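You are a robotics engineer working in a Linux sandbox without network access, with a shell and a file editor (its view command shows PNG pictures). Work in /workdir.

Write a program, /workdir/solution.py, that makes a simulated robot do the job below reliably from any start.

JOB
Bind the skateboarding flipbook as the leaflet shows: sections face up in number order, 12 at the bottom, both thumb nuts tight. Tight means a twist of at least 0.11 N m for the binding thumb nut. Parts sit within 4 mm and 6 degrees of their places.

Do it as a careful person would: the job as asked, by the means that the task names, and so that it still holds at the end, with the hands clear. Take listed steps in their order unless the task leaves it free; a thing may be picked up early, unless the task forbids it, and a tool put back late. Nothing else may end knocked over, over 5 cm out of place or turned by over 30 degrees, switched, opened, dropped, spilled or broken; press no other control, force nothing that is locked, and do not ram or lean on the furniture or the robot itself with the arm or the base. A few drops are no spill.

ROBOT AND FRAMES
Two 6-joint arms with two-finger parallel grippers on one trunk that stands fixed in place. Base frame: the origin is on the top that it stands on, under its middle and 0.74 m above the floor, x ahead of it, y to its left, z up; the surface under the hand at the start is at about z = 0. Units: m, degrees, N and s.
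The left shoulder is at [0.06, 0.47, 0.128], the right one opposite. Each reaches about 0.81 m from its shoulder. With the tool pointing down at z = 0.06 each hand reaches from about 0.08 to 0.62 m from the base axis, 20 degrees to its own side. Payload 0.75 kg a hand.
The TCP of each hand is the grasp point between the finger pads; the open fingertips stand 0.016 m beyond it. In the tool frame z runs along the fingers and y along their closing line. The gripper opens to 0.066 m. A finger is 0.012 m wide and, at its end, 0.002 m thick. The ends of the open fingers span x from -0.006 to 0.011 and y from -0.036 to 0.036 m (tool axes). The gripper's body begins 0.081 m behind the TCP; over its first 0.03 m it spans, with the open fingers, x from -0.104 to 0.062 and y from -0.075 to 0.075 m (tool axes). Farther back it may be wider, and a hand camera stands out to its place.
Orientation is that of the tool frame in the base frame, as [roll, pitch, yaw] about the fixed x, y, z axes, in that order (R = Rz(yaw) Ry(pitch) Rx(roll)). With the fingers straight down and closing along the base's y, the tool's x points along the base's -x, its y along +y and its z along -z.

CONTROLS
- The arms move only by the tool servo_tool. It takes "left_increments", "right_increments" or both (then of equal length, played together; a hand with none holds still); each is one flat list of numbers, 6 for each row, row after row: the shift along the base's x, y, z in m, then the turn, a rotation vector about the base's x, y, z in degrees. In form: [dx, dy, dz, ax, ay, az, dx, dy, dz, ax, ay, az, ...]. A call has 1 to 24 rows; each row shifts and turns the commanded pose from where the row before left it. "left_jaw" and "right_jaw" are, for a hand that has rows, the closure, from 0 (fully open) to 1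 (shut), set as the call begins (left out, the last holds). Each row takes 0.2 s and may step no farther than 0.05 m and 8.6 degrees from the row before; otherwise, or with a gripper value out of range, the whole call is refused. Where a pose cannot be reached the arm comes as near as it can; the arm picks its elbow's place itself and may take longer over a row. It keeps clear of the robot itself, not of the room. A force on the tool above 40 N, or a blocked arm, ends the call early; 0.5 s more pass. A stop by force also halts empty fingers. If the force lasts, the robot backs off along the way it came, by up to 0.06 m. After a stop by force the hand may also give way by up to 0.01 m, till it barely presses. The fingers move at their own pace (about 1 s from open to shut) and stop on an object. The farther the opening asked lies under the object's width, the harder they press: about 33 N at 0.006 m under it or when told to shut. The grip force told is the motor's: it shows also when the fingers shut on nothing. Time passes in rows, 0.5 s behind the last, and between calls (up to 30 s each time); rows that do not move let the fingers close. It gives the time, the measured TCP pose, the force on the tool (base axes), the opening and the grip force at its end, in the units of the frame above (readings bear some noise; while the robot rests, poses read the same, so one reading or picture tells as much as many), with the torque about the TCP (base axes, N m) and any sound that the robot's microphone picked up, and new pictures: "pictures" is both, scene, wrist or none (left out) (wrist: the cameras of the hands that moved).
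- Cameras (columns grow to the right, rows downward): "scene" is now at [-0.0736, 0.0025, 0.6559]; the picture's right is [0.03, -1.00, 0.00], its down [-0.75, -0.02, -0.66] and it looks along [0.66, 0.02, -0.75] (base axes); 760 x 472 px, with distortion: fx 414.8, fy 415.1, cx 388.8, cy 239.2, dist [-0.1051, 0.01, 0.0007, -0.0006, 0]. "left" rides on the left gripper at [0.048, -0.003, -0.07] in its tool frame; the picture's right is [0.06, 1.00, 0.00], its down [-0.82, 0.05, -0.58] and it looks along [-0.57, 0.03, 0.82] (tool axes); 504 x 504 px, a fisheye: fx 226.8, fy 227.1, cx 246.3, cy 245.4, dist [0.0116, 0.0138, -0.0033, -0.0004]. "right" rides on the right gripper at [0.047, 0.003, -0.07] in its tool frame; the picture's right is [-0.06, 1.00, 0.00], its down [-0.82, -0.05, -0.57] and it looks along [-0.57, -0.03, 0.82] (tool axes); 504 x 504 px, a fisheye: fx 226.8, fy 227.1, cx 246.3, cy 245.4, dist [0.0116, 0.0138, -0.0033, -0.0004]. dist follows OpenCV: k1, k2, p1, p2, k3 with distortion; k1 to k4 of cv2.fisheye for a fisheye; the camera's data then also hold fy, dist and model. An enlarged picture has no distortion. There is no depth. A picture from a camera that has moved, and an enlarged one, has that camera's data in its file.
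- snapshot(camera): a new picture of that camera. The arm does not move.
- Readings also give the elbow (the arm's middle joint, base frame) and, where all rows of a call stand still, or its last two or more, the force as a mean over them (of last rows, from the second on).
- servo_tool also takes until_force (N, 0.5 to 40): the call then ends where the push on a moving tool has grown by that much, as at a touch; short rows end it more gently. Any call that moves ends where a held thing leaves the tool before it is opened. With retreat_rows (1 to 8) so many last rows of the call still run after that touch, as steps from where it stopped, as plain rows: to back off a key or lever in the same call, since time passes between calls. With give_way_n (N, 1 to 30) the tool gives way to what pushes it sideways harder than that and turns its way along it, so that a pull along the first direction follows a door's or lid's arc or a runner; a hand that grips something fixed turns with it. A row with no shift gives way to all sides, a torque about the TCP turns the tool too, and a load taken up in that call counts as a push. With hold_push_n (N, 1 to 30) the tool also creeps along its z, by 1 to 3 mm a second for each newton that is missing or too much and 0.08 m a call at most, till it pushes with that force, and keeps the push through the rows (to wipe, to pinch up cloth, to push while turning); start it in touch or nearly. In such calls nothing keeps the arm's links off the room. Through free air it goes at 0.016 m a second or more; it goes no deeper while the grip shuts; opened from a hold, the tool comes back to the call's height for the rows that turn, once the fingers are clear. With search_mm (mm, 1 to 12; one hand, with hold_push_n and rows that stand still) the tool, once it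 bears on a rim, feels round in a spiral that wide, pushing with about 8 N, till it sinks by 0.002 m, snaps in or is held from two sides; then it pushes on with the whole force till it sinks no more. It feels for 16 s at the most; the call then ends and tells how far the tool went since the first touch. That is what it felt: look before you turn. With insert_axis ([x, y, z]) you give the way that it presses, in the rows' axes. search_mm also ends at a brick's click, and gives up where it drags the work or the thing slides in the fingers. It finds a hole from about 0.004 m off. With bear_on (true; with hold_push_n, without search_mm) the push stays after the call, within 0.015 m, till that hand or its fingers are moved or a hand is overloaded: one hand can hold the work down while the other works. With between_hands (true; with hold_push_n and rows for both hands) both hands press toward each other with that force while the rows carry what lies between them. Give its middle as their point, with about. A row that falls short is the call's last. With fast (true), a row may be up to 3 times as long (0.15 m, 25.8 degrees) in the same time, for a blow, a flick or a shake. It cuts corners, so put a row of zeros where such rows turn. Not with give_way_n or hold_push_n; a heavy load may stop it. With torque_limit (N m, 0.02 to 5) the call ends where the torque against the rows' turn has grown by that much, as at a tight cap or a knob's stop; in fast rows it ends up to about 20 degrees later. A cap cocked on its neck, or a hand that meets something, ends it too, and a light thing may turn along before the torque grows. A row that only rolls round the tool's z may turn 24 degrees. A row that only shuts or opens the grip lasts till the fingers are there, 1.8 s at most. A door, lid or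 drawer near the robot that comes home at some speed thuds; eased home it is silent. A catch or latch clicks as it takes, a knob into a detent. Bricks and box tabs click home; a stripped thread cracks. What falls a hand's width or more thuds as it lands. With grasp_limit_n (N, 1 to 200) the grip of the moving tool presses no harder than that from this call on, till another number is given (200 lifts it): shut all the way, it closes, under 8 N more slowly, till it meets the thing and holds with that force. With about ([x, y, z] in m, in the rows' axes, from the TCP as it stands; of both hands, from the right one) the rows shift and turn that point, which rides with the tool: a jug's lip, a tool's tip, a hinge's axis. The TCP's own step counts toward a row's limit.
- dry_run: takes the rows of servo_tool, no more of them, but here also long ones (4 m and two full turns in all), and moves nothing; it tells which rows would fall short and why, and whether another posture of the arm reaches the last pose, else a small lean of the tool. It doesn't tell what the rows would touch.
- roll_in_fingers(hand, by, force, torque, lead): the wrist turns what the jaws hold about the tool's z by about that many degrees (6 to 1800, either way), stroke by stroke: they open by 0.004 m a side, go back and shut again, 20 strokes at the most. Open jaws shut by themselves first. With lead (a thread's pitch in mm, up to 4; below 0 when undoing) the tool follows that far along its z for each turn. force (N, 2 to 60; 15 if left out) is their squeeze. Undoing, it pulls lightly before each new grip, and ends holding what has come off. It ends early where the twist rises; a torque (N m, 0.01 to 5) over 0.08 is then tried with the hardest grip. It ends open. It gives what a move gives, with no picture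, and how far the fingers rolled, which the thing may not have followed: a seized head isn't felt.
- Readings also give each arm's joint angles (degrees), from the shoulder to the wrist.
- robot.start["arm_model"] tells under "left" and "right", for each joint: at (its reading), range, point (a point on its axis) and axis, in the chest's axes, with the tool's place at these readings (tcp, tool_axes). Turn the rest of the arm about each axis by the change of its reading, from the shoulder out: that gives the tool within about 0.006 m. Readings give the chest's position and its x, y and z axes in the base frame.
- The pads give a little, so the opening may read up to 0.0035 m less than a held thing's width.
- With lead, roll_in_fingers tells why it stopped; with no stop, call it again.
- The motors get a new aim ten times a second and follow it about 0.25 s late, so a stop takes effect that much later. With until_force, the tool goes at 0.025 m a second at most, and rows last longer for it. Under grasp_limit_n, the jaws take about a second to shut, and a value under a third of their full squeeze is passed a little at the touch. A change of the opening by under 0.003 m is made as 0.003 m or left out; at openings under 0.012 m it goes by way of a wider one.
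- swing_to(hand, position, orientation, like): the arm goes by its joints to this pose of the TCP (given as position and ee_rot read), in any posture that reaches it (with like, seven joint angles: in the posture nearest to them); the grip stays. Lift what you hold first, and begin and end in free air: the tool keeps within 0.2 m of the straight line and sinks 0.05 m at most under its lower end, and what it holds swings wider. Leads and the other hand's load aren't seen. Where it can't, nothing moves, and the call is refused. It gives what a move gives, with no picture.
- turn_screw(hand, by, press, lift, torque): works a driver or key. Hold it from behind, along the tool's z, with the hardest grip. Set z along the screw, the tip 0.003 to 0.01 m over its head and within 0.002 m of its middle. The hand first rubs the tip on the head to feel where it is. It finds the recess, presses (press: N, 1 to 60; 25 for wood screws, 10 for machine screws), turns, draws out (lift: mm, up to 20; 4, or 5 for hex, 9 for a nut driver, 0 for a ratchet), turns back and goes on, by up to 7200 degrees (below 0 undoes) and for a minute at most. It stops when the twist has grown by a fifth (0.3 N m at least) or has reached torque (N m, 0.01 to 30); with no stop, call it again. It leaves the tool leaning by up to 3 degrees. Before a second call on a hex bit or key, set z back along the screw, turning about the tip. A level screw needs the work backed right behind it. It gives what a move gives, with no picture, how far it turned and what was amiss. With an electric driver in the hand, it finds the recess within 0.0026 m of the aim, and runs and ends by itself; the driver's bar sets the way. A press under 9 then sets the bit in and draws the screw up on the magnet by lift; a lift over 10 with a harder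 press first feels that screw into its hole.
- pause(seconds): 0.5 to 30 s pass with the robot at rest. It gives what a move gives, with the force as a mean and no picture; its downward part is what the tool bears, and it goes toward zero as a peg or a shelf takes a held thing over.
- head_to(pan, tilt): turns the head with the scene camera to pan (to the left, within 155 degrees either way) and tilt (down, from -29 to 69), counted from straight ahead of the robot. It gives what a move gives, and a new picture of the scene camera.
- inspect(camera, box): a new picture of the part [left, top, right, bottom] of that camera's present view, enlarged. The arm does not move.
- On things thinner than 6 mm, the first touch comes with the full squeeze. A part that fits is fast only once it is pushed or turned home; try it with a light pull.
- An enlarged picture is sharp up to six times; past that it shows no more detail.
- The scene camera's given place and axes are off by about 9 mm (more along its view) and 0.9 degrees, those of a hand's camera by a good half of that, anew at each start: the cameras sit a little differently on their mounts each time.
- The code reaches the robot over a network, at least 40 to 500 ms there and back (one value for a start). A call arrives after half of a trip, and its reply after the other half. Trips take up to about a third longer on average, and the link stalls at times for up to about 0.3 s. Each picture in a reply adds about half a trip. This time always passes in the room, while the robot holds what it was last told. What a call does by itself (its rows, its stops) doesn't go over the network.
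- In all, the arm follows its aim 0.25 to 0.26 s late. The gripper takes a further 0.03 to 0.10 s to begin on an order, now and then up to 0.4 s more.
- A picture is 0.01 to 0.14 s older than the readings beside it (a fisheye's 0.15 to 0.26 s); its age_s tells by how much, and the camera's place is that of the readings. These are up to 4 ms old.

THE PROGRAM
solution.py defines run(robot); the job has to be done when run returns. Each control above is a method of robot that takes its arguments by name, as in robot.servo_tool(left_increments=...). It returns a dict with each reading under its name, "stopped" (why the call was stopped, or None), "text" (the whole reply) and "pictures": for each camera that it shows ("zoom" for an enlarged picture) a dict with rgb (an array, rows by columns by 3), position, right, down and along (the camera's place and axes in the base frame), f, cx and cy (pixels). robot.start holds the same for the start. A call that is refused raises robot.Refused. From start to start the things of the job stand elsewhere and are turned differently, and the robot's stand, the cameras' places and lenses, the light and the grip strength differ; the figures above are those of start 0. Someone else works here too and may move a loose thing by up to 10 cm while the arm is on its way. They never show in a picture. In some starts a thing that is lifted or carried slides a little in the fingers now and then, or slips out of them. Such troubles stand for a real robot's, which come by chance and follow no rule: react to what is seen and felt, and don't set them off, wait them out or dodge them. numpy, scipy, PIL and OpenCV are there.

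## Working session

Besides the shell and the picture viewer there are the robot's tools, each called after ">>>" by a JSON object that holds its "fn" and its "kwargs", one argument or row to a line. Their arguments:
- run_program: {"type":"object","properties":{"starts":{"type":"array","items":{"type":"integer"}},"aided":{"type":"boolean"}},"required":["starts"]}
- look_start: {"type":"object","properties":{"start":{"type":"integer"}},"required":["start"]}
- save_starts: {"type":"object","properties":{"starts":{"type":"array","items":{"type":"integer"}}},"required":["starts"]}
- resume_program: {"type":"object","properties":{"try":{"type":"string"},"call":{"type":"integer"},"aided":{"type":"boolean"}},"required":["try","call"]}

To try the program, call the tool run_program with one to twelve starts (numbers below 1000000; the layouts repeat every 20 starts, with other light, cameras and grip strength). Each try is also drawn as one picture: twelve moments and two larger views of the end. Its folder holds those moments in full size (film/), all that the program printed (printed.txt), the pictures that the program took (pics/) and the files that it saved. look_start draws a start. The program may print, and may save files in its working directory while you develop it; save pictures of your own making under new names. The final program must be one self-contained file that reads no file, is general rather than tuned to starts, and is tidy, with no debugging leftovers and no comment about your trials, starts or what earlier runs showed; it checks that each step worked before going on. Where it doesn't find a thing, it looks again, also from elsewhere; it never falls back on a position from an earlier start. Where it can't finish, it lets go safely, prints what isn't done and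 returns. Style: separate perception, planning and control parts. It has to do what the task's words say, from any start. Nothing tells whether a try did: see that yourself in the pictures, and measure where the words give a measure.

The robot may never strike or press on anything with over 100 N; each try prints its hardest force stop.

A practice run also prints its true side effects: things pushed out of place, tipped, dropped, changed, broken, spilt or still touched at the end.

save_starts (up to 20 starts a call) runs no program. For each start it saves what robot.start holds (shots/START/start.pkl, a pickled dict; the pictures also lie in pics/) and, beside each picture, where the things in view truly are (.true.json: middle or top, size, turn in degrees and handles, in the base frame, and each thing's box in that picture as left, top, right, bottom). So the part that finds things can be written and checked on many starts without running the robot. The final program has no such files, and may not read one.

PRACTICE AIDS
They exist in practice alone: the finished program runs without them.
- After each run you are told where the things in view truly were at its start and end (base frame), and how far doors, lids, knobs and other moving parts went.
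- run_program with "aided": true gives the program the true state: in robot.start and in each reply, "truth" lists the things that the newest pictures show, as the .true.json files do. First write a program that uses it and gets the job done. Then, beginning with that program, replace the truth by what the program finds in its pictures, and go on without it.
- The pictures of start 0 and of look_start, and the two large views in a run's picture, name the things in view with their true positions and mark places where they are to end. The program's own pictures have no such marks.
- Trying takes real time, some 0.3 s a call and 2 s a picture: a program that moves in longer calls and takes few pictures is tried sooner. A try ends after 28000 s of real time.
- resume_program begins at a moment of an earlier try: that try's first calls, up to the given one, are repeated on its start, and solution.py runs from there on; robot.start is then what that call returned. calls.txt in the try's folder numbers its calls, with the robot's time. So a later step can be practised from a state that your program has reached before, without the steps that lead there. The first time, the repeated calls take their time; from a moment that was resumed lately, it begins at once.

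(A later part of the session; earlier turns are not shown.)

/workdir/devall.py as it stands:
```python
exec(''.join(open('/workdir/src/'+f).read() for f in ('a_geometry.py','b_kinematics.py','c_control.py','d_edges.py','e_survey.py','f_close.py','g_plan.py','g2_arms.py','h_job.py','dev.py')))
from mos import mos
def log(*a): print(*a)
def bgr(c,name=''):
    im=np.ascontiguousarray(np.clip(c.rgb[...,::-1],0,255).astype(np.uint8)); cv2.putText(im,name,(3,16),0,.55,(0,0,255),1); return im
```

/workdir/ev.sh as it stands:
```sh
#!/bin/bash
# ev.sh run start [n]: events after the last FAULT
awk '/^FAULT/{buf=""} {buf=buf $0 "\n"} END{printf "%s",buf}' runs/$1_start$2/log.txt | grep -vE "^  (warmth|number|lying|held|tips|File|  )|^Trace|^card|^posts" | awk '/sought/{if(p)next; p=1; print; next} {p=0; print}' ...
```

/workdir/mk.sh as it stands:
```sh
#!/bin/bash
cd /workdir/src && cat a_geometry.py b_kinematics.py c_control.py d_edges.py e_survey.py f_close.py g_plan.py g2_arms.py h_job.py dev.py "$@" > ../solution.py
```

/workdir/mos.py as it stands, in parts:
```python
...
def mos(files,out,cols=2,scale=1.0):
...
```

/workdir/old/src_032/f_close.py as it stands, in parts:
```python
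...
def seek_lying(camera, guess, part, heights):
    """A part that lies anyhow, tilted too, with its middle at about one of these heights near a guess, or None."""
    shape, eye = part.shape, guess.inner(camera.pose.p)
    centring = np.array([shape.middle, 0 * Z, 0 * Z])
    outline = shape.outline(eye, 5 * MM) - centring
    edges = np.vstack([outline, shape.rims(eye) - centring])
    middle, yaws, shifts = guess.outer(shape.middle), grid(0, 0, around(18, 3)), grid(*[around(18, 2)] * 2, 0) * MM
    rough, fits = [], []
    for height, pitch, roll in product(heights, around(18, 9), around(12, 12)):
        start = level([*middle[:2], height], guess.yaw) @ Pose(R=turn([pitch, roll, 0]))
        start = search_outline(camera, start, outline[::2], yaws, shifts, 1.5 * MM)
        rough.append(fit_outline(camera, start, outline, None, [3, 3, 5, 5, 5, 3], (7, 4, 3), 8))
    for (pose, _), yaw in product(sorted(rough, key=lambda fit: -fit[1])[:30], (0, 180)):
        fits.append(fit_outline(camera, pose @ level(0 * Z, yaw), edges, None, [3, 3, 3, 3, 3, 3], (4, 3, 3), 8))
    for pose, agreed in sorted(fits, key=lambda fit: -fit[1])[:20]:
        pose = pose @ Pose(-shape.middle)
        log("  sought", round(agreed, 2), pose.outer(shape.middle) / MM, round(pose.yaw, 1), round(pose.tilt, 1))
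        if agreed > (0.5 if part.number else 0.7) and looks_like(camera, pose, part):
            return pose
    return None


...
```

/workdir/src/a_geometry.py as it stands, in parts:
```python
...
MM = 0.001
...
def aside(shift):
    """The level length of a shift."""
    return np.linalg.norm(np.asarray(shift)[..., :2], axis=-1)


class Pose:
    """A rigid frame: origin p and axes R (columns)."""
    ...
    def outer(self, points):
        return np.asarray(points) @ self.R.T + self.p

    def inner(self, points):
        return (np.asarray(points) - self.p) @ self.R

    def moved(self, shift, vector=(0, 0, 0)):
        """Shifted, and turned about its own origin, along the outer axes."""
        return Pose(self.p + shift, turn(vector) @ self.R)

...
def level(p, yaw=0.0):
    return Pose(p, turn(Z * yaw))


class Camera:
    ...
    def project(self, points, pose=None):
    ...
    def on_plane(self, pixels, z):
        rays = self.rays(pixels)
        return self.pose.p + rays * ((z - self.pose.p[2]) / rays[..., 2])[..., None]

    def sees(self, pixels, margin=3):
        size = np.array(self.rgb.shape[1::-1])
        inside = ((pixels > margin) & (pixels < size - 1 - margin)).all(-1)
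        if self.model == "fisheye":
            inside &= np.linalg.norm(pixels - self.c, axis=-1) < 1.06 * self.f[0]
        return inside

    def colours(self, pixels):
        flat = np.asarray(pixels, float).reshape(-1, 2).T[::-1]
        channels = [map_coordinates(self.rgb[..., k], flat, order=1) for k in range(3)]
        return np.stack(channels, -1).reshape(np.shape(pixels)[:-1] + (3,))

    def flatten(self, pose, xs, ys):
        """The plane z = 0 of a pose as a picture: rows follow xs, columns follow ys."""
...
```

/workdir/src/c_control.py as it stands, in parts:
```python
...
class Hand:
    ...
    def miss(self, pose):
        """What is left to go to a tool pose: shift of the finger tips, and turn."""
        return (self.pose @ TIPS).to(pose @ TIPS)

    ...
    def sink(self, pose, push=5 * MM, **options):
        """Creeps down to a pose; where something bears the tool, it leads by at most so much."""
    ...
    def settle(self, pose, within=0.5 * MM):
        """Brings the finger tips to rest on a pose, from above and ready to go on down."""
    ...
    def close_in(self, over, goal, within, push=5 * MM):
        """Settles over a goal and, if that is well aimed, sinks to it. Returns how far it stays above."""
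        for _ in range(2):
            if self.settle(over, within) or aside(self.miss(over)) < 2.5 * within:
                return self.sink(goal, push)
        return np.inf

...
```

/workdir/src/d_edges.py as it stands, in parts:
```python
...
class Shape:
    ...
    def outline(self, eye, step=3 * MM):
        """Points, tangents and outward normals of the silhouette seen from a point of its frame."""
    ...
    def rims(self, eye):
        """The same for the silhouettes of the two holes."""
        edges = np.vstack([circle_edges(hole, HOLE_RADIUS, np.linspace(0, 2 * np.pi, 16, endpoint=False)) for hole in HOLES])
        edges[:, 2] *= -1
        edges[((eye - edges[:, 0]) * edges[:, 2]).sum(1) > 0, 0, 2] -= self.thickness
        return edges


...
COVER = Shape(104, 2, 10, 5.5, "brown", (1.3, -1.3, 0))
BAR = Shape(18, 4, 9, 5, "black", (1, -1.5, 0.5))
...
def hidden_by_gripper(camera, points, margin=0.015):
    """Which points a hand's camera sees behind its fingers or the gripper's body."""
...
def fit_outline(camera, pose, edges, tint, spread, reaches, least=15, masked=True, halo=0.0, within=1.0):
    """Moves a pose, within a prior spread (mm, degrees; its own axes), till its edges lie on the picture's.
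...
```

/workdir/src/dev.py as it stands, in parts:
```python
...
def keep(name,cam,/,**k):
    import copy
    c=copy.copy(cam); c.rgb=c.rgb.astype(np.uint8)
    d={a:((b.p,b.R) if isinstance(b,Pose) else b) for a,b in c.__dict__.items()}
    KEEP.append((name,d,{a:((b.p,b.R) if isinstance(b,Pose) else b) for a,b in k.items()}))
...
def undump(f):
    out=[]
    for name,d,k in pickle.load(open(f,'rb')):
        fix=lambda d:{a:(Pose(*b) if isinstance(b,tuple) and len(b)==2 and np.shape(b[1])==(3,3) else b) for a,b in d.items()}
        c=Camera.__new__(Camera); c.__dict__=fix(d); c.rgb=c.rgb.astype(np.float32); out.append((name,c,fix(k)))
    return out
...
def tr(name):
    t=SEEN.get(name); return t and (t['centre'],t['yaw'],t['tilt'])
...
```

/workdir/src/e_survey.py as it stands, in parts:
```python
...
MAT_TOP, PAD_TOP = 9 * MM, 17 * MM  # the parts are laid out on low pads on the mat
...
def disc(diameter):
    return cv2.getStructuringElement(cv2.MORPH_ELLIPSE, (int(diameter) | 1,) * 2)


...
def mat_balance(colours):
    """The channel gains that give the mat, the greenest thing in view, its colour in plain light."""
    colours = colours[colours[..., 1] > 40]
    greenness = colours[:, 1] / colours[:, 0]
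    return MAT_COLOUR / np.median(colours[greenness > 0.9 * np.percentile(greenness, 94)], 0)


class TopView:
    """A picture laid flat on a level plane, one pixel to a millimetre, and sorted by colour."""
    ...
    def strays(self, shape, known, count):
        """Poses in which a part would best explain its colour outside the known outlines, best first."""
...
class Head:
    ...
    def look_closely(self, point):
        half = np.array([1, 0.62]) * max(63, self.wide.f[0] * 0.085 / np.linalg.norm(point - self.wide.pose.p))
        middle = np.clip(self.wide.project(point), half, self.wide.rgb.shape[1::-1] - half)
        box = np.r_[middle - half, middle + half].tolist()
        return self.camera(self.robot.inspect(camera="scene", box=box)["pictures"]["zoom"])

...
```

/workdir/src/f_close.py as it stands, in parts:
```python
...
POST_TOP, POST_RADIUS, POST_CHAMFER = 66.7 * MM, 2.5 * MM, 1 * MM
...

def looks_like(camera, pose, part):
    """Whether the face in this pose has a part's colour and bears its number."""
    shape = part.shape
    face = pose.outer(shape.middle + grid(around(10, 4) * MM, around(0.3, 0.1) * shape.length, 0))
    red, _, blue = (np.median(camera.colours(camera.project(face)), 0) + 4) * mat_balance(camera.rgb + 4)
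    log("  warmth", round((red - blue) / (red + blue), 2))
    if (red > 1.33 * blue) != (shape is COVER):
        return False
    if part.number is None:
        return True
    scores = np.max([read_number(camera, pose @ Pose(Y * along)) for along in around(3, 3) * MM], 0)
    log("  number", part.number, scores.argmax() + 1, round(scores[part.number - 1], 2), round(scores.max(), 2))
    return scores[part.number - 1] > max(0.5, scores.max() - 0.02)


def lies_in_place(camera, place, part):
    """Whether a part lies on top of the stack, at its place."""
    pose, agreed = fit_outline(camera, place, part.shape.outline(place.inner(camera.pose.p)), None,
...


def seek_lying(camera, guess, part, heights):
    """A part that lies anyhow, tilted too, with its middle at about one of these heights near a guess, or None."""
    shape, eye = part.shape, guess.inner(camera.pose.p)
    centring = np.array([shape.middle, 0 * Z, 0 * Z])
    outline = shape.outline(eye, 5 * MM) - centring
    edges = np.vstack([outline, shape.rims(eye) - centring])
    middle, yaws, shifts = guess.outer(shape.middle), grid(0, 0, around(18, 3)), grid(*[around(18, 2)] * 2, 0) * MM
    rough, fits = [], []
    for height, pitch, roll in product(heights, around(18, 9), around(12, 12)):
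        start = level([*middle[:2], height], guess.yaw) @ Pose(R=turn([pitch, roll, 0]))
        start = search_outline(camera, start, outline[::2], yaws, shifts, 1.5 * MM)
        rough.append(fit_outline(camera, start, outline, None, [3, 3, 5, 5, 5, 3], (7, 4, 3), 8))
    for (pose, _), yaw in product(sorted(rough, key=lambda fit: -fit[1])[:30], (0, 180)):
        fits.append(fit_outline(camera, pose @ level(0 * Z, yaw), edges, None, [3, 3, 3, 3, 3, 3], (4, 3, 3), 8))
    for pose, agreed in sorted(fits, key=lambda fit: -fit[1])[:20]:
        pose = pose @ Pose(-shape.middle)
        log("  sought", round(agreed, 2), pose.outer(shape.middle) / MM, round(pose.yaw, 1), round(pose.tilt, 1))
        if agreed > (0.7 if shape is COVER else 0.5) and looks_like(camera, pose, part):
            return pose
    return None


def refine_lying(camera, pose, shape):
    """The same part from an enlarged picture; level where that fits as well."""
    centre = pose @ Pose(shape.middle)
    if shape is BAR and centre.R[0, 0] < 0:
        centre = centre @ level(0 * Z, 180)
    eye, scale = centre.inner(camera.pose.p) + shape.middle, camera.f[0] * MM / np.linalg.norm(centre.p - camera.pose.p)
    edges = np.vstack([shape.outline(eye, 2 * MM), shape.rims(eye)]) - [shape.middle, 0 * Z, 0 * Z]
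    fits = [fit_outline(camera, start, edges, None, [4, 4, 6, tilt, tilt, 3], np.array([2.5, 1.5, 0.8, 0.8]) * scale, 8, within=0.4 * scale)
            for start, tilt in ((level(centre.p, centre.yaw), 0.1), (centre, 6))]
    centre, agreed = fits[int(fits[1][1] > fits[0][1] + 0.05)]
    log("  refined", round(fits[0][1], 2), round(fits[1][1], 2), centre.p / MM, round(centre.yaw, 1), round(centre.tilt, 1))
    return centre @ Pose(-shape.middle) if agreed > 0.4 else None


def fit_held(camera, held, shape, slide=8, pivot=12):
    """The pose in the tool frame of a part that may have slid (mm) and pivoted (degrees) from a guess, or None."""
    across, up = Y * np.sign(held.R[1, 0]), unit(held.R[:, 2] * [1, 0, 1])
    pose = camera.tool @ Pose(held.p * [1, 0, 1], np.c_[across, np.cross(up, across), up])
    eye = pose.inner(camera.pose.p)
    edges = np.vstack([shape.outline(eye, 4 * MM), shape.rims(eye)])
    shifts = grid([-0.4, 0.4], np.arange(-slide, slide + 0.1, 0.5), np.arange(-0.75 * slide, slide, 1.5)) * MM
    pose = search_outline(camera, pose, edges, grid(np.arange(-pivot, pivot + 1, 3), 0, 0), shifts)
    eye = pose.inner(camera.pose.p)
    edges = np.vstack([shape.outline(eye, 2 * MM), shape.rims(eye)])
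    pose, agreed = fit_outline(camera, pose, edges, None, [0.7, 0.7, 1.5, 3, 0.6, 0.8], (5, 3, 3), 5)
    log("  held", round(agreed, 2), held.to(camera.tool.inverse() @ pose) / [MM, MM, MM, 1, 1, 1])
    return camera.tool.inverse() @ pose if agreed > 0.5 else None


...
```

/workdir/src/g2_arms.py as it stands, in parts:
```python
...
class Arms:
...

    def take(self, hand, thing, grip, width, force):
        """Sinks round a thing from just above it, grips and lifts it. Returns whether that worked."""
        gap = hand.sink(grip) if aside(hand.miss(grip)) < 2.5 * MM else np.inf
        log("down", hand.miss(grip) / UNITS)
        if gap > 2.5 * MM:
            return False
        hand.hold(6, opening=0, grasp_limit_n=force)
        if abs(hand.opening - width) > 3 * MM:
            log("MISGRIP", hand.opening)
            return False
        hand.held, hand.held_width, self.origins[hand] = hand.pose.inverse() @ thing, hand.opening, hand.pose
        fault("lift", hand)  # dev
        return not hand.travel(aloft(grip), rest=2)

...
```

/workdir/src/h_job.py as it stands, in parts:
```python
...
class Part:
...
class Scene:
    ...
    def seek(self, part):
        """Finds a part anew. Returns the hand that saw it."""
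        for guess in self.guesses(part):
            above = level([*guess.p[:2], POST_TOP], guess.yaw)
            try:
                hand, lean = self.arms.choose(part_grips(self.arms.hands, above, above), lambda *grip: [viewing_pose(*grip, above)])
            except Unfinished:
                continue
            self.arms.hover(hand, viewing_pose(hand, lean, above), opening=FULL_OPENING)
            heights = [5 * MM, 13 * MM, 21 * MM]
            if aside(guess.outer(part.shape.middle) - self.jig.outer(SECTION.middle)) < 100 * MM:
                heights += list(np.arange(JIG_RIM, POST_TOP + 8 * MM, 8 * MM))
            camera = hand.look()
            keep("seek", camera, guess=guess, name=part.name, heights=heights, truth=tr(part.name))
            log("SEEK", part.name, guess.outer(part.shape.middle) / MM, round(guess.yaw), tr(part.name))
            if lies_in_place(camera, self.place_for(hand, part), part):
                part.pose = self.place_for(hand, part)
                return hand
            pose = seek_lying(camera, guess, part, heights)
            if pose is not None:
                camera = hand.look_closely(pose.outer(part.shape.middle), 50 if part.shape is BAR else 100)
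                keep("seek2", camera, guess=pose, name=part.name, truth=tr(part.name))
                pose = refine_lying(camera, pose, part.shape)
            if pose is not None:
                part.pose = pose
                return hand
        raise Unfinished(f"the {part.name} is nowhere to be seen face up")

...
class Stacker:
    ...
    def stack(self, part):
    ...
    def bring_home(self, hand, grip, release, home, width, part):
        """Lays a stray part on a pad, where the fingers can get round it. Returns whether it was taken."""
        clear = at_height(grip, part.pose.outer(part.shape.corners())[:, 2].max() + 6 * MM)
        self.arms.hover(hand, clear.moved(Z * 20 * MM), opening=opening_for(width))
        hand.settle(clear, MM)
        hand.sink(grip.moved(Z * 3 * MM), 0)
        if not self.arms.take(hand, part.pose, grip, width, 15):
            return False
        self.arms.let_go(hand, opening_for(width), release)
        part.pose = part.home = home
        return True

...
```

```bash
cd /workdir; python - <<'E'
def sub(f,a,b):
    s=open(f).read(); assert s.count(a)==1,(f,a,s.count(a)); open(f,'w').write(s.replace(a,b))
g='src/g_plan.py'; h='src/h_job.py'; f='src/f_close.py'; a='src/g2_arms.py'
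s=open(f).read()
i=s.index('def refine_lying'); j=s.index('def fit_held(')
s=s[:i]+'''def seek_bar(camera, guess):
    """The poses, along the line of sight, of the dark patch near a guess that is most like the bar."""
    return [level(camera.on_plane(camera.project(pose.p), height), pose.yaw)
            for pose in TopView(camera, guess.p, (0.13, 0.13)).strays(BAR, [], 1) for height in np.arange(13, 75, 12) * MM]


def refine_lying(camera, guesses, shape):
    """The best fit to an enlarged picture from these rough poses, or None; level where that fits as well."""
    fits = []
    for guess, tilt in product(guesses, (0.1, 6)):
        eye, centre = guess.inner(camera.pose.p), guess @ Pose(shape.middle)
        edges = np.vstack([shape.outline(eye, 2 * MM), shape.rims(eye)]) - [shape.middle, 0 * Z, 0 * Z]
        scale = camera.f[0] * MM / np.linalg.norm(eye)
        centre, agreed = fit_outline(camera, centre if tilt > 1 else level(centre.p, centre.yaw), edges, None, [4, 4, 6, tilt, tilt, 5],
                                     np.array([4, 2.5, 1.5, 0.8, 0.8]) * scale, 8, within=0.4 * scale)
        fits.append((agreed - 0.01 * tilt, centre))
    agreed, centre = max(fits, key=lambda fit: fit[0])
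    log("  refined", round(agreed, 2), centre.p / MM, round(centre.yaw, 1), round(centre.tilt, 1))
    lowest = MAT_TOP + shape.thickness
    if centre.p[2] < lowest + 2 * MM:
        centre.p = camera.on_plane(camera.project(centre.p), lowest)
    return centre @ Pose(-shape.middle) if agreed > 0.45 else None


'''+s[j:]
open(f,'w').write(s)
sub(f,'(0.7 if shape is COVER else 0.5)','(0.5 if part.number else 0.7)')
sub(f,'''def seek_lying(camera, guess, part, heights):
    """A part that lies anyhow, tilted too, with its middle at about one of these heights near a guess, or None."""''',
'''def seek_card(camera, guess, part, heights):
    """The pose, if any, of a card that lies anyhow with its middle at about one of these heights near a guess."""''')
sub(f,'''looks_like(camera, pose, part):
            return pose
    return None''','''looks_like(camera, pose, part):
            return [pose]
    return []''')
sub(f,'''    red, _, blue = (np.median(camera.colours(camera.project(face)), 0) + 4) * mat_balance(camera.rgb + 4)
    log("  warmth", round((red - blue) / (red + blue), 2))
    if (red > 1.33 * blue) != (shape is COVER):
        return False''','''    red, green, blue = (np.median(camera.colours(camera.project(face)), 0) + 4) * mat_balance(camera.rgb + 4)
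    log("  warmth", round((red - blue) / (red + blue), 2), round(green))
    if (red > 1.33 * blue) != (shape is COVER) or (shape is BAR and green > 130):
        return False''')
sub(h,'''            pose = seek_lying(camera, guess, part, heights)
            if pose is not None:
                camera = hand.look_closely(pose.outer(part.shape.middle), 50 if part.shape is BAR else 100)
                keep("seek2", camera, guess=pose, name=part.name, truth=tr(part.name))
                pose = refine_lying(camera, pose, part.shape)
            if pose is not None:
                part.pose = pose
                return hand
''','''            rough = seek_bar(camera, guess) if part.shape is BAR else seek_card(camera, guess, part, heights)
            if rough:
                camera = hand.look_closely(rough[0].outer(part.shape.middle), 60 if part.shape is BAR else 110)
                keep("seek2", camera, guess=rough[0], name=part.name, truth=tr(part.name))
                pose = refine_lying(camera, rough, part.shape)
                if pose is not None:
                    part.pose = pose
                    return hand
''')
sub(h,'''        if not self.arms.take(hand, part.pose, grip, width, 15):''','''        if not self.arms.take(hand, part.pose, grip, width, 15, 5 * MM):''')
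sub(h,'''        hand.settle(clear, MM)
        hand.sink(grip.moved(Z * 3 * MM), 0)
''','''        hand.close_in(clear, grip.moved(Z * 3 * MM), MM, 0)
''')
sub(a,'''    def take(self, hand, thing, grip, width, force):''','''    def take(self, hand, thing, grip, width, force, within=2.5 * MM):''')
sub(a,'''        gap = hand.sink(grip) if aside(hand.miss(grip)) < 2.5 * MM else np.inf''','''        gap = hand.sink(grip) if aside(hand.miss(grip)) < within else np.inf''')
sub(a,'''        if gap > 2.5 * MM:''','''        if gap > within:''')
E
cat > o16.py <<'E'
exec(open('devall.py').read())
import glob
L=[]
def log(*a): L.append(a)
for r in sorted(glob.glob('runs/03[23]_*')):
    K=undump(r+'/keep.pkl'); seen=[]
    for n,c,k in K:
        if n=='seek' and 'bar' in k['name'] and k['truth'] not in seen:
            seen.append(k['truth']); L.clear()
            g=seek_bar(c,k['guess']); p=refine_lying(c,g,BAR) if g else None
            print(r[5:],k['truth'],[round(float(a[1]),2) for a in L],p and (p.p/MM).round(1),p and round(p.yaw),p and round(p.tilt))
    L.clear()
    for n,c,k in K:
        if n=='done' and 'bar' in k['name']:
            lies_in_place(c,k['posts'].moved(Z*(k['top']+.004-POST_TOP)),Part('bar',BAR)); print('   done',L)
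E
python o16.py | cut -c1-150
```

```text
   done [('  in place', np.float64(0.89), array([0.85, 0.72])), ('  warmth', np.float64(-0.06), 68)]
032_start162 ([0.31, 0.042, 0.059], -89.0, 0) [0.73, 0.53] [304.3  43.1  61.8] 1 0
032_start162 ([0.411, 0.052, 0.023], -89.0, 10) [0.91, 0.79] [399.8  51.7  26.9] 1 15
032_start162 ([0.406, 0.052, 0.024], -89.0, 11) [0.89, 0.81] [394.   52.1  25.9] 1 10
032_start72 ([0.259, -0.008, 0.059], -89.0, 0) [0.81, 0.75] [269.2 -12.5  59.1] 2 0
032_start73 ([0.408, -0.017, 0.011], 105.0, 180) [0.83, 0.8] [400.1 -12.7  13. ] 16 0
032_start74 ([0.235, 0.117, 0.011], 120.0, 180) [0.71, 0.93] [219.6 115.4  13. ] 30 0
032_start74 ([0.228, 0.113, 0.011], 120.0, 180) [0.69, 0.86] [212.4 111.5  15.4] 30 10
032_start74 ([0.31, 0.053, 0.019], 90.0, 180) [0.72, 0.81] [295.2  51.9  23. ] 0 0
   done [('  in place', np.float64(0.86), array([0.42, 0.42])), ('  warmth', np.float64(-0.02), 76)]
032_start75 ([0.261, -0.058, 0.059], -90.0, 0) [0.79, 0.88] [268.3 -64.1  61.3] 0 0
   done [('  in place', np.float64(0.95), array([0.23, 0.88])), ('  warmth', np.float64(-0.03), 89)]
032_start77 ([0.414, 0.105, 0.019], -82.0, 0) [0.92, 0.86] [411.6  93.2  21.6] 8 0
032_start77 ([0.411, 0.105, 0.019], 90.0, 0) [0.96, 0.83] [409.   93.9  22.9] 1 0
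032_start78 ([0.313, -0.08, 0.059], -90.0, 0) [0.86, 0.76] [314.4 -87.   53.4] 0 0
   done [('  in place', np.float64(0.88), array([0.81, 0.78])), ('  warmth', np.float64(-0.03), 75)]
033_start72 ([0.356, 0.005, 0.019], -89.0, 0) [0.72, 0.9] [364.6   0.3  24. ] 1 0
033_start72 ([0.322, 0.003, 0.023], -92.0, 8) [0.95, 0.98] [330.3  -0.7  22.9] -2 0
033_start72 ([0.3, 0.043, 0.011], 59.0, 180) [0.79, 0.91] [308.4  38.9  13. ] -31 0
033_start73 ([0.395, 0.021, 0.011], -90.0, 0) [0.63, 0.88] [386.6  24.8  15.3] 0 0
033_start73 ([0.383, -0.009, 0.011], -97.0, 0) [0.68, 0.87] [375.5  -4.6  13. ] -8 0
033_start73 ([0.36, -0.023, 0.021], -64.0, 21) [0.81, 0.86] [350.9 -18.4  18.7] 31 0
033_start73 ([0.368, -0.019, 0.018], -67.0, 13) [0.9, 0.95] [359.8 -14.3  17.4] 25 0
033_start73 ([0.318, -0.008, 0.069], -90.0, 0) [0.48, 0.95] [309.1  -3.7  68.8] 0 0
033_start73 ([0.319, -0.009, 0.069], -89.0, 0) [0.77, 0.58] [321.3  -4.4  70.4] 1 0
033_start74 ([0.309, 0.071, 0.011], -90.0, 0) [0.36, 0.76] [293.8  69.5  17.1] 0 0
033_start77 ([0.405, 0.08, 0.011], -81.0, 0) [0.77, 0.77] [402.3  67.4  13. ] 9 0
033_start77 ([0.401, 0.1, 0.019], -88.0, 0) [0.9, 0.81] [399.   87.4  26.6] 2 15
033_start77 ([0.365, 0.115, 0.011], -101.0, 0) [0.86, 0.85] [361.7 103.1  15.6] -11 0
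```

```bash
cd /workdir; ./mk.sh x3.py; python -c "exec(open('solution.py').read())"
```

```text
(no output)
```

>>> {"fn": "run_program", "kwargs": {
  "starts": [72,74,77],
  "aided": true
}}

```text
start 72: the program ran to its end; ended at 286 s after 193 calls; force stops 0; side effects: none; picture: runs/034_start72/film.png
truly, at the start (base frame, m): card section one middle [0.335, -0.22, 0.018], turned -90.0 degrees; card section two middle [0.225, 0.12, 0.018], turned -90.0 degrees; card section three middle [0.445, -0.355, 0.018], turned -90.0 degrees; card section four middle [0.335, 0.255, 0.018], turned -90.0 degrees; card section five middle [0.445, 0.255, 0.018], turned -90.0 degrees; card section six middle [0.225, -0.355, 0.018], turned -90.0 degrees; card section seven middle [0.225, 0.255, 0.018], turned -90.0 degrees; card section eight middle [0.445, -0.22, 0.018], turned -90.0 degrees; card section nine middle [0.335, 0.12, 0.018], turned -90.0 degrees; card section ten middle [0.445, 0.12, 0.018], turned -90.0 degrees; card section eleven middle [0.225, -0.22, 0.018], turned -90.0 degrees; card section twelve middle [0.335, -0.355, 0.018], turned -90.0 degrees; front cover middle [0.445, -0.05, 0.018], turned -90.0 degrees; spine bar middle [0.36, 0.005, 0.019], turned -90.0 degrees; binding thumb nut middle [0.317, -0.079, 0.016], turned 170.0 degrees; binding thumb nut middle [0.287, -0.13, 0.016], turned 113.0 degrees
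truly, at the end (base frame, m): card section one middle [0.335, -0.22, 0.018], turned -90.0 degrees; card section two middle [0.225, 0.12, 0.018], turned -90.0 degrees; card section three middle [0.445, -0.355, 0.018], turned -90.0 degrees; card section four middle [0.335, 0.255, 0.018], turned -90.0 degrees; card section five middle [0.445, 0.255, 0.018], turned -90.0 degrees; card section six middle [0.225, -0.355, 0.018], turned -90.0 degrees; card section seven middle [0.225, 0.255, 0.018], turned -90.0 degrees; card section eight middle [0.445, -0.22, 0.018], turned -90.0 degrees; card section nine middle [0.335, 0.12, 0.018], turned -90.0 degrees; card section ten middle [0.445, 0.12, 0.018], turned -90.0 degrees; card section eleven middle [0.225, -0.22, 0.018], turned -90.0 degrees; card section twelve middle [0.26, -0.05, 0.026], turned -90.0 degrees; front cover middle [0.445, -0.05, 0.018], turned -90.0 degrees; spine bar middle [0.328, 0.008, 0.016], turned -90.0 degrees; binding thumb nut middle [0.317, -0.079, 0.016], turned 170.0 degrees; binding thumb nut middle [0.287, -0.13, 0.016], turned 113.0 degrees
0 true ([0.357, 0.002, 0.019], -90.0, 0) found z 20.6 yaw 0 tilt 13 home False
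FAIL Unfinished('the spine bar is nowhere to be seen face up')

start 74: the program ran to its end; ended at 212 s after 162 calls; force stops 0; side effects: none; picture: runs/034_start74/film.png
truly, at the start (base frame, m): card section one middle [0.285, -0.17, 0.018], turned -90.0 degrees; card section two middle [0.175, 0.17, 0.018], turned -90.0 degrees; card section three middle [0.395, -0.305, 0.018], turned -90.0 degrees; card section four middle [0.285, 0.305, 0.018], turned -90.0 degrees; card section five middle [0.395, 0.305, 0.018], turned -90.0 degrees; card section six middle [0.175, -0.305, 0.018], turned -90.0 degrees; card section seven middle [0.175, 0.305, 0.018], turned -90.0 degrees; card section eight middle [0.395, -0.17, 0.018], turned -90.0 degrees; card section nine middle [0.285, 0.17, 0.018], turned -90.0 degrees; card section ten middle [0.395, 0.17, 0.018], turned -90.0 degrees; card section eleven middle [0.175, -0.17, 0.018], turned -90.0 degrees; card section twelve middle [0.285, -0.305, 0.018], turned -90.0 degrees; front cover middle [0.395, 0.0, 0.018], turned -90.0 degrees; spine bar middle [0.31, 0.055, 0.019], turned -90.0 degrees; binding thumb nut middle [0.294, 0.011, 0.016], turned 142.0 degrees; binding thumb nut middle [0.286, -0.037, 0.016], turned 50.0 degrees
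truly, at the end (base frame, m): card section one middle [0.285, -0.17, 0.018], turned -90.0 degrees; card section two middle [0.175, 0.17, 0.018], turned -90.0 degrees; card section three middle [0.395, -0.305, 0.018], turned -90.0 degrees; card section four middle [0.285, 0.305, 0.018], turned -90.0 degrees; card section five middle [0.395, 0.305, 0.018], turned -90.0 degrees; card section six middle [0.175, -0.305, 0.018], turned -90.0 degrees; card section seven middle [0.175, 0.305, 0.018], turned -90.0 degrees; card section eight middle [0.395, -0.17, 0.018], turned -90.0 degrees; card section nine middle [0.285, 0.17, 0.018], turned -90.0 degrees; card section ten middle [0.395, 0.17, 0.018], turned -90.0 degrees; card section eleven middle [0.175, -0.17, 0.018], turned -90.0 degrees; card section twelve middle [0.209, 0.0, 0.026], turned -91.0 degrees; front cover middle [0.395, 0.0, 0.018], turned -90.0 degrees; spine bar middle [0.294, 0.061, 0.018], turned -89.0 degrees; binding thumb nut middle [0.294, 0.011, 0.016], turned 142.0 degrees; binding thumb nut middle [0.286, -0.037, 0.016], turned 50.0 degrees
0 true ([0.31, 0.072, 0.011], -92.0, 0) found z 11.0 yaw -2 tilt 0 home False
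FAIL Unfinished('the spine bar is nowhere to be seen face up')

start 77: the program ran to its end; ended at 549 s after 343 calls; force stops 0; side effects: none; picture: runs/034_start77/film.png
truly, at the start (base frame, m): card section one middle [0.385, -0.12, 0.018], turned -90.0 degrees; card section two middle [0.275, 0.22, 0.018], turned -90.0 degrees; card section three middle [0.495, -0.255, 0.018], turned -90.0 degrees; card section four middle [0.385, 0.355, 0.018], turned -90.0 degrees; card section five middle [0.495, 0.355, 0.018], turned -90.0 degrees; card section six middle [0.275, -0.255, 0.018], turned -90.0 degrees; card section seven middle [0.275, 0.355, 0.018], turned -90.0 degrees; card section eight middle [0.495, -0.12, 0.018], turned -90.0 degrees; card section nine middle [0.385, 0.22, 0.018], turned -90.0 degrees; card section ten middle [0.495, 0.22, 0.018], turned -90.0 degrees; card section eleven middle [0.275, -0.12, 0.018], turned -90.0 degrees; card section twelve middle [0.385, -0.255, 0.018], turned -90.0 degrees; front cover middle [0.495, 0.05, 0.018], turned -90.0 degrees; spine bar middle [0.41, 0.105, 0.019], turned -90.0 degrees; binding thumb nut middle [0.431, 0.064, 0.016], turned 132.0 degrees; binding thumb nut middle [0.43, 0.006, 0.016], turned 16.0 degrees
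truly, at the end (base frame, m): card section one middle [0.385, -0.12, 0.018], turned -90.0 degrees; card section two middle [0.275, 0.22, 0.018], turned -90.0 degrees; card section three middle [0.495, -0.255, 0.018], turned -90.0 degrees; card section four middle [0.385, 0.355, 0.018], turned -90.0 degrees; card section five middle [0.495, 0.355, 0.018], turned -90.0 degrees; card section six middle [0.275, -0.255, 0.018], turned -90.0 degrees; card section seven middle [0.275, 0.355, 0.018], turned -90.0 degrees; card section eight middle [0.495, -0.12, 0.018], turned -90.0 degrees; card section nine middle [0.385, 0.22, 0.018], turned -90.0 degrees; card section ten middle [0.495, 0.22, 0.018], turned -90.0 degrees; card section eleven middle [0.275, -0.12, 0.018], turned -90.0 degrees; card section twelve middle [0.31, 0.049, 0.026], turned -91.0 degrees; front cover middle [0.495, 0.05, 0.018], turned -90.0 degrees; spine bar middle [0.414, 0.105, 0.019], turned 90.0 degrees; binding thumb nut middle [0.431, 0.063, 0.016], turned 132.0 degrees; binding thumb nut middle [0.43, 0.006, 0.016], turned 16.0 degrees
0 true ([0.406, 0.079, 0.011], 108.0, 180) found z 11.0 yaw 19 tilt 0 home False
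1 true ([0.391, 0.087, 0.011], 65.0, 180) found z 11.0 yaw -25 tilt 17 home False
2 true ([0.356, 0.123, 0.011], -122.0, 0) found z 11.0 yaw -31 tilt 10 home False
3 true ([0.307, 0.068, 0.03], 79.0, 180) found z 29.0 yaw -11 tilt 0 home False
```

```bash
cd /workdir; for s in 72 74; do ./ev.sh 034 $s 10; done; cat > o17.py <<'E'
exec(open('devall.py').read())
ims=[]
for s in (72,74):
    K=undump(f'runs/034_start{s}/keep.pkl')
    S=[k for k in K if k[0] in('seek','seek2')]
    for n,c,k in S[:4]: ims.append(bgr(c,f'{s} {n} {k["truth"]}'))
mos(ims,'pics/a.png',4,0.8)
E
python o17.py
```

```text
FAULT ('carry', array([-32.52,  -3.05,   0.  ]), [0, 0, 0])
SEEK spine bar [335.26   5.01 108.28] 0 ([0.328, 0.008, 0.016], -90.0, 10)
  in place 0.68 [1.15 1.27]
  stray 0.9347593784332275 [0.34 0.   0.02] 0
SEEK spine bar [335.   4.  20.] 0 ([0.328, 0.008, 0.016], -90.0, 10)
  in place 0.59 [1.04 1.11]
  stray 0.9553144574165344 [0.34 0.01 0.02] 0
  stray 0.3480886578559875 [ 0.15 -0.43  0.02] -70
SEEK spine bar [337.   6.  20.] 0 ([0.328, 0.008, 0.016], -90.0, 10)
  in place 0.61 [1.1  1.13]
FAULT ('carry', array([-17.2 ,   4.24,   0.  ]), [0, 0, 0])
SEEK spine bar [280.16  58.96 111.8 ] 1 ([0.294, 0.061, 0.018], -89.0, 15)
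  in place 0.61 [2.53 1.95]
  stray 0.16219750642776487 [ 0.11 -0.4   0.02] -45
  stray 0.18643281459808347 [0.11 0.41 0.02] 45
SEEK spine bar [115. 411.  20.] 45 ([0.294, 0.061, 0.018], -89.0, 15)
  in place 0.0 [0. 0.]
<run_path>.Unfinished: the spine bar is nowhere to be seen face up
```

View /workdir/pics/a.png

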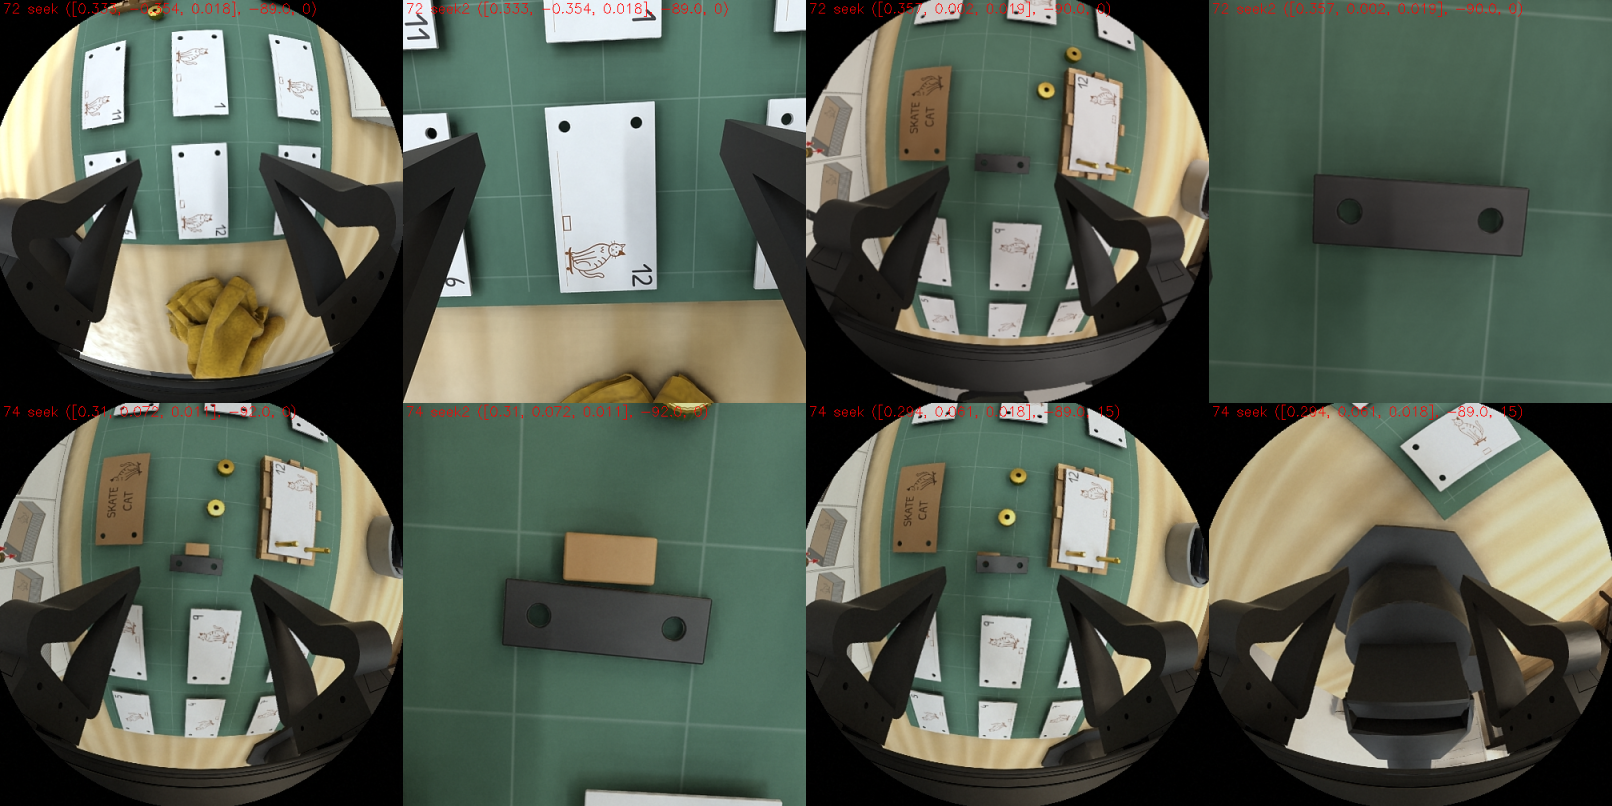

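```bash
cd /workdir; cat > o17.py <<'E'
exec(open('devall.py').read())
import glob
def log(*a): pass
for r in sorted(glob.glob('runs/03[234]_*')):
    K=undump(r+'/keep.pkl'); seen=[]; out=[]
    for n,c,k in K:
        if n=='seek' and 'bar' in k['name'] and k['truth'] not in seen:
            seen.append(k['truth'])
            v=TopView(c,k['guess'].p,(.13,.13)); rgb,sn=c.flatten(level(v.corner),*[np.arange(0,.26,MM)]*2)
            sn&=~hidden_by_gripper(c,v.corner+np.stack(np.broadcast_arrays(np.arange(0,.26,MM)[:,None],np.arange(0,.26,MM),0.),-1))
            rgb=cv2.GaussianBlur(rgb,(0,0),2)+4; b=rgb*mat_balance(rgb[sn])
            m=sn&(b[...,1]<1.15*b[...,0])&(b[...,0]<1.15*b[...,2])&(b[...,1]<150)
            m=cv2.erode(m.astype(np.uint8),disc(9))>0
            out.append((np.median(b[m],0).round().astype(int).tolist() if m.any() else None,len(v.strays(BAR,[],1)),int(v.on_mat.sum()/1000)))
    if out: print(r[5:],out)
E
python o17.py | cut -c1-190
```

```text
032_start162 [([77, 79, 83], 1, 55), ([101, 101, 96], 1, 67), ([99, 99, 93], 1, 67)]
032_start72 [([80, 80, 81], 1, 55)]
032_start73 [([109, 110, 105], 1, 67)]
032_start74 [([52, 54, 57], 1, 59), ([63, 65, 68], 1, 61), ([88, 91, 90], 1, 67)]
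032_start75 [([73, 76, 76], 1, 55)]
032_start77 [([101, 103, 100], 1, 67), ([103, 105, 102], 1, 67)]
032_start78 [([72, 74, 74], 1, 55)]
033_start72 [([75, 76, 78], 1, 67), ([57, 57, 57], 1, 67), ([54, 57, 58], 1, 63)]
033_start73 [([72, 74, 76], 1, 67), ([74, 75, 76], 1, 67), ([48, 48, 49], 1, 65), ([54, 55, 56], 1, 67), ([89, 91, 92], 1, 57), ([76, 77, 78], 1, 55)]
033_start74 [([81, 84, 86], 1, 67)]
033_start77 [([76, 75, 76], 1, 67), ([76, 76, 77], 1, 67), ([62, 63, 63], 1, 66)]
034_start72 [([78, 79, 80], 1, 67), ([91, 94, 95], 0, 67)]
034_start74 [([82, 84, 87], 1, 67), ([100, 104, 106], 0, 67)]
034_start77 [([74, 73, 74], 1, 67), ([77, 76, 78], 1, 67), ([58, 59, 59], 1, 66), ([77, 75, 77], 1, 54)]
```

```bash
cd /workdir; sed -i 's/(np.abs(warmth) < 0.11) \& (green < 95)/(np.abs(warmth) < 0.11) \& (green < 128)/' src/e_survey.py; sed -i 's/(shape is BAR and green > 130)/(shape is BAR and green > 135)/' src/f_close.py; cat o10.py | head -30; cat > o18.py <<'E'
exec(open('devall.py').read())
import glob
def log(*a): pass
for r in sorted(glob.glob('runs/03[34]_*')):
    K=undump(r+'/keep.pkl'); seen=[]
    for (n0,c0,k0),(n,c,k) in zip(K,K[1:]):
        if n=='seek2' and 'bar' in k['name'] and k['truth'] not in seen:
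            seen.append(k['truth']); G=seek_bar(c0,k0['guess'])
            if not G or not c.sees(c.project(G[0].p),130): continue
            out=[]
            for tilt in (.1,6):
                fits=[]
                for g in G:
                    eye=g.inner(c.pose.p); e=np.vstack([BAR.outline(eye,2*MM),BAR.rims(eye)]); sc=c.f[0]*MM/np.linalg.norm(eye)
                    fits.append(fit_outline(c,g,e,None,[4,4,6,tilt,tilt,5],np.array([4,2.5,1.5,.8,.8])*sc,8,within=.4*sc,halo=float(__import__('sys').argv[1])))
                p,a=max(fits,key=lambda f:f[1]); out.append('%.2f dz %.1f t %s'%(a,p.p[2]/MM-2-k['truth'][0][2]*1e3,(p.R[:2,2]*57).round()))
            print(r[5:],k['truth'][2],out)
E
python o18.py 0; echo; python o18.py 1.5
```

```text
exec(open('devall.py').read())
import glob,json,os
from PIL import Image
def load(f):
    d=json.load(open(f[:-4]+'.json')); d['rgb']=np.array(Image.open(f).convert('RGB')); return Camera(d)
S=sorted(int(d) for d in os.listdir('shots'))
bad=[]
for s in S:
    c=load(f'shots/{s}/pics/000_scene.png'); v=TopView(c,[0.36,0],(0.3,0.56))
    T=json.load(open(f'shots/{s}/pics/000_scene.true.json'))['things']
    r=(len(v.parts(SECTION)),len(v.parts(COVER)),len(v.parts(BAR)),len(v.nuts()),v.jig() is not None)
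    if r!=(12,1,1,2,True):
        print(s,r,len(T)); m=np.dstack([v.masks[k] for k in ('black','white','brown')]).astype(np.uint8)*200+v.on_mat[...,None]*40; m[v.masks['brass']]=(0,255,255)
        fl=c.flatten(level(v.corner),np.arange(0,.6,MM),np.arange(0,1.12,MM))[0][...,::-1].astype(np.uint8)
        for im in (fl,m):
            im=cv2.resize(im[::-1,::-1][10:500,120:1000],None,fx=.45,fy=.45,interpolation=cv2.INTER_AREA); cv2.putText(im,str(s),(2,12),0,.5,(0,0,255),1); bad.append(im)
mos(bad,'pics/a.png',4,1)
033_start72 0 ['0.79 dz -0.7 t [ 0. -0.]', '0.91 dz 1.9 t [ -8. -10.]']
033_start72 8 ['0.82 dz -1.9 t [ 0. -0.]', '0.93 dz 1.2 t [11. -6.]']
033_start73 0 ['0.86 dz -1.1 t [-0.  0.]', '0.82 dz 0.5 t [-9. -2.]']
033_start73 0 ['0.88 dz -2.1 t [ 0. -0.]', '0.89 dz -2.0 t [-1. -5.]']
033_start73 21 ['0.62 dz -3.0 t [0. 0.]', '0.74 dz -1.7 t [18.  0.]']
033_start73 13 ['0.82 dz -4.0 t [0. 0.]', '0.93 dz -2.2 t [11.  3.]']
033_start73 0 ['0.58 dz -1.5 t [-0.  0.]', '0.60 dz -0.1 t [-2. -8.]']
033_start77 0 ['0.85 dz -2.7 t [ 0. -0.]', '0.87 dz -1.8 t [ 2. -8.]']
033_start77 0 ['0.87 dz -0.7 t [-0. -0.]', '0.89 dz 0.2 t [-4. -4.]']
033_start77 0 ['0.86 dz -3.3 t [ 0. -0.]', '0.83 dz -2.2 t [ 4. -6.]']
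034_start72 0 ['0.75 dz -0.9 t [ 0. -0.]', '0.91 dz 1.6 t [ -8. -10.]']
034_start74 0 ['0.83 dz -3.5 t [-0. -0.]', '0.86 dz -1.8 t [-5. -8.]']
034_start77 180 ['0.88 dz -1.2 t [0. 0.]', '0.88 dz -1.1 t [ 4. -8.]']
034_start77 180 ['0.69 dz -2.0 t [ 0. -0.]', '0.86 dz -2.2 t [10. 13.]']
034_start77 0 ['0.86 dz -2.2 t [ 0. -0.]', '0.94 dz -1.8 t [ -1. -10.]']
034_start77 180 ['0.89 dz -1.1 t [-0.  0.]', '0.93 dz -1.1 t [-0.  2.]']

033_start72 0 ['1.00 dz 2.8 t [ 0. -0.]', '0.96 dz 2.9 t [-3. -0.]']
033_start72 8 ['0.87 dz 0.8 t [0. 0.]', '0.96 dz 2.0 t [11. -2.]']
033_start73 0 ['0.87 dz 2.7 t [-0.  0.]', '0.91 dz 2.7 t [-9.  1.]']
033_start73 0 ['0.94 dz 0.4 t [-0. -0.]', '0.98 dz 1.0 t [-3. -2.]']
033_start73 21 ['0.61 dz -3.0 t [0. 0.]', '0.75 dz -0.1 t [20. -1.]']
033_start73 13 ['0.79 dz -3.8 t [0. 0.]', '0.91 dz -2.8 t [10.  3.]']
033_start73 0 ['0.69 dz -11.4 t [-0. -0.]', '0.78 dz -1.6 t [-1. -0.]']
033_start77 0 ['0.95 dz 1.2 t [-0.  0.]', '0.94 dz 1.2 t [-0.  0.]']
033_start77 0 ['0.95 dz 1.0 t [-0.  0.]', '0.92 dz 2.2 t [-5.  0.]']
033_start77 0 ['0.93 dz 0.3 t [0. 0.]', '0.93 dz 1.6 t [5. 0.]']
034_start72 0 ['0.98 dz 2.4 t [ 0. -0.]', '0.96 dz 2.7 t [-4. -1.]']
034_start74 0 ['0.97 dz 0.5 t [-0.  0.]', '0.96 dz 0.6 t [-2.  1.]']
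034_start77 180 ['1.00 dz 1.6 t [-0.  0.]', '0.97 dz 1.5 t [-0.  0.]']
034_start77 180 ['0.94 dz 1.7 t [ 0. -0.]', '0.97 dz 1.7 t [3. 0.]']
034_start77 0 ['0.96 dz 2.0 t [ 0. -0.]', '0.95 dz 0.6 t [ 0. -4.]']
034_start77 180 ['1.00 dz 0.4 t [-0.  0.]', '1.00 dz 0.3 t [-1.  2.]']
```

```bash
cd /workdir; sed -i 's/np.array(\[4, 2.5, 1.5, 0.8, 0.8\]) \* scale, 8, within=0.4 \* scale)/np.array([4, 2.5, 1.5, 0.8, 0.8]) * scale, 8, halo=1.0, within=0.4 * scale)/' src/f_close.py; grep -n "halo=1.0" src/f_close.py; python o10.py 2>&1 | tail -8; cat > o19.py <<'E'
exec(open('devall.py').read())
ims=[]
for s,run in ((76,'032'),(74,'032')):
    K=undump(f'runs/{run}_start{s}/keep.pkl')
    S=[k for k in K if k[0] in('nut',)]
    sel=S[-6::2] if s==76 else [S[0],S[2],S[3]]
    for n,c,k in sel: ims.append(bgr(c,f'{s} {n}'))
mos(ims,'pics/a.png',3,0.9)
E
python o19.py
```

```text
126:                                     np.array([4, 2.5, 1.5, 0.8, 0.8]) * scale, 8, halo=1.0, within=0.4 * scale)
133 (12, 1, 2, 2, True) 16
137 (11, 0, 1, 2, True) 16
140 (12, 1, 2, 2, True) 16
141 (12, 1, 2, 2, True) 16
143 (12, 1, 2, 2, True) 16
160 (12, 1, 2, 2, True) 16
162 (12, 0, 1, 2, True) 16
177 (11, 0, 1, 2, True) 16
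```

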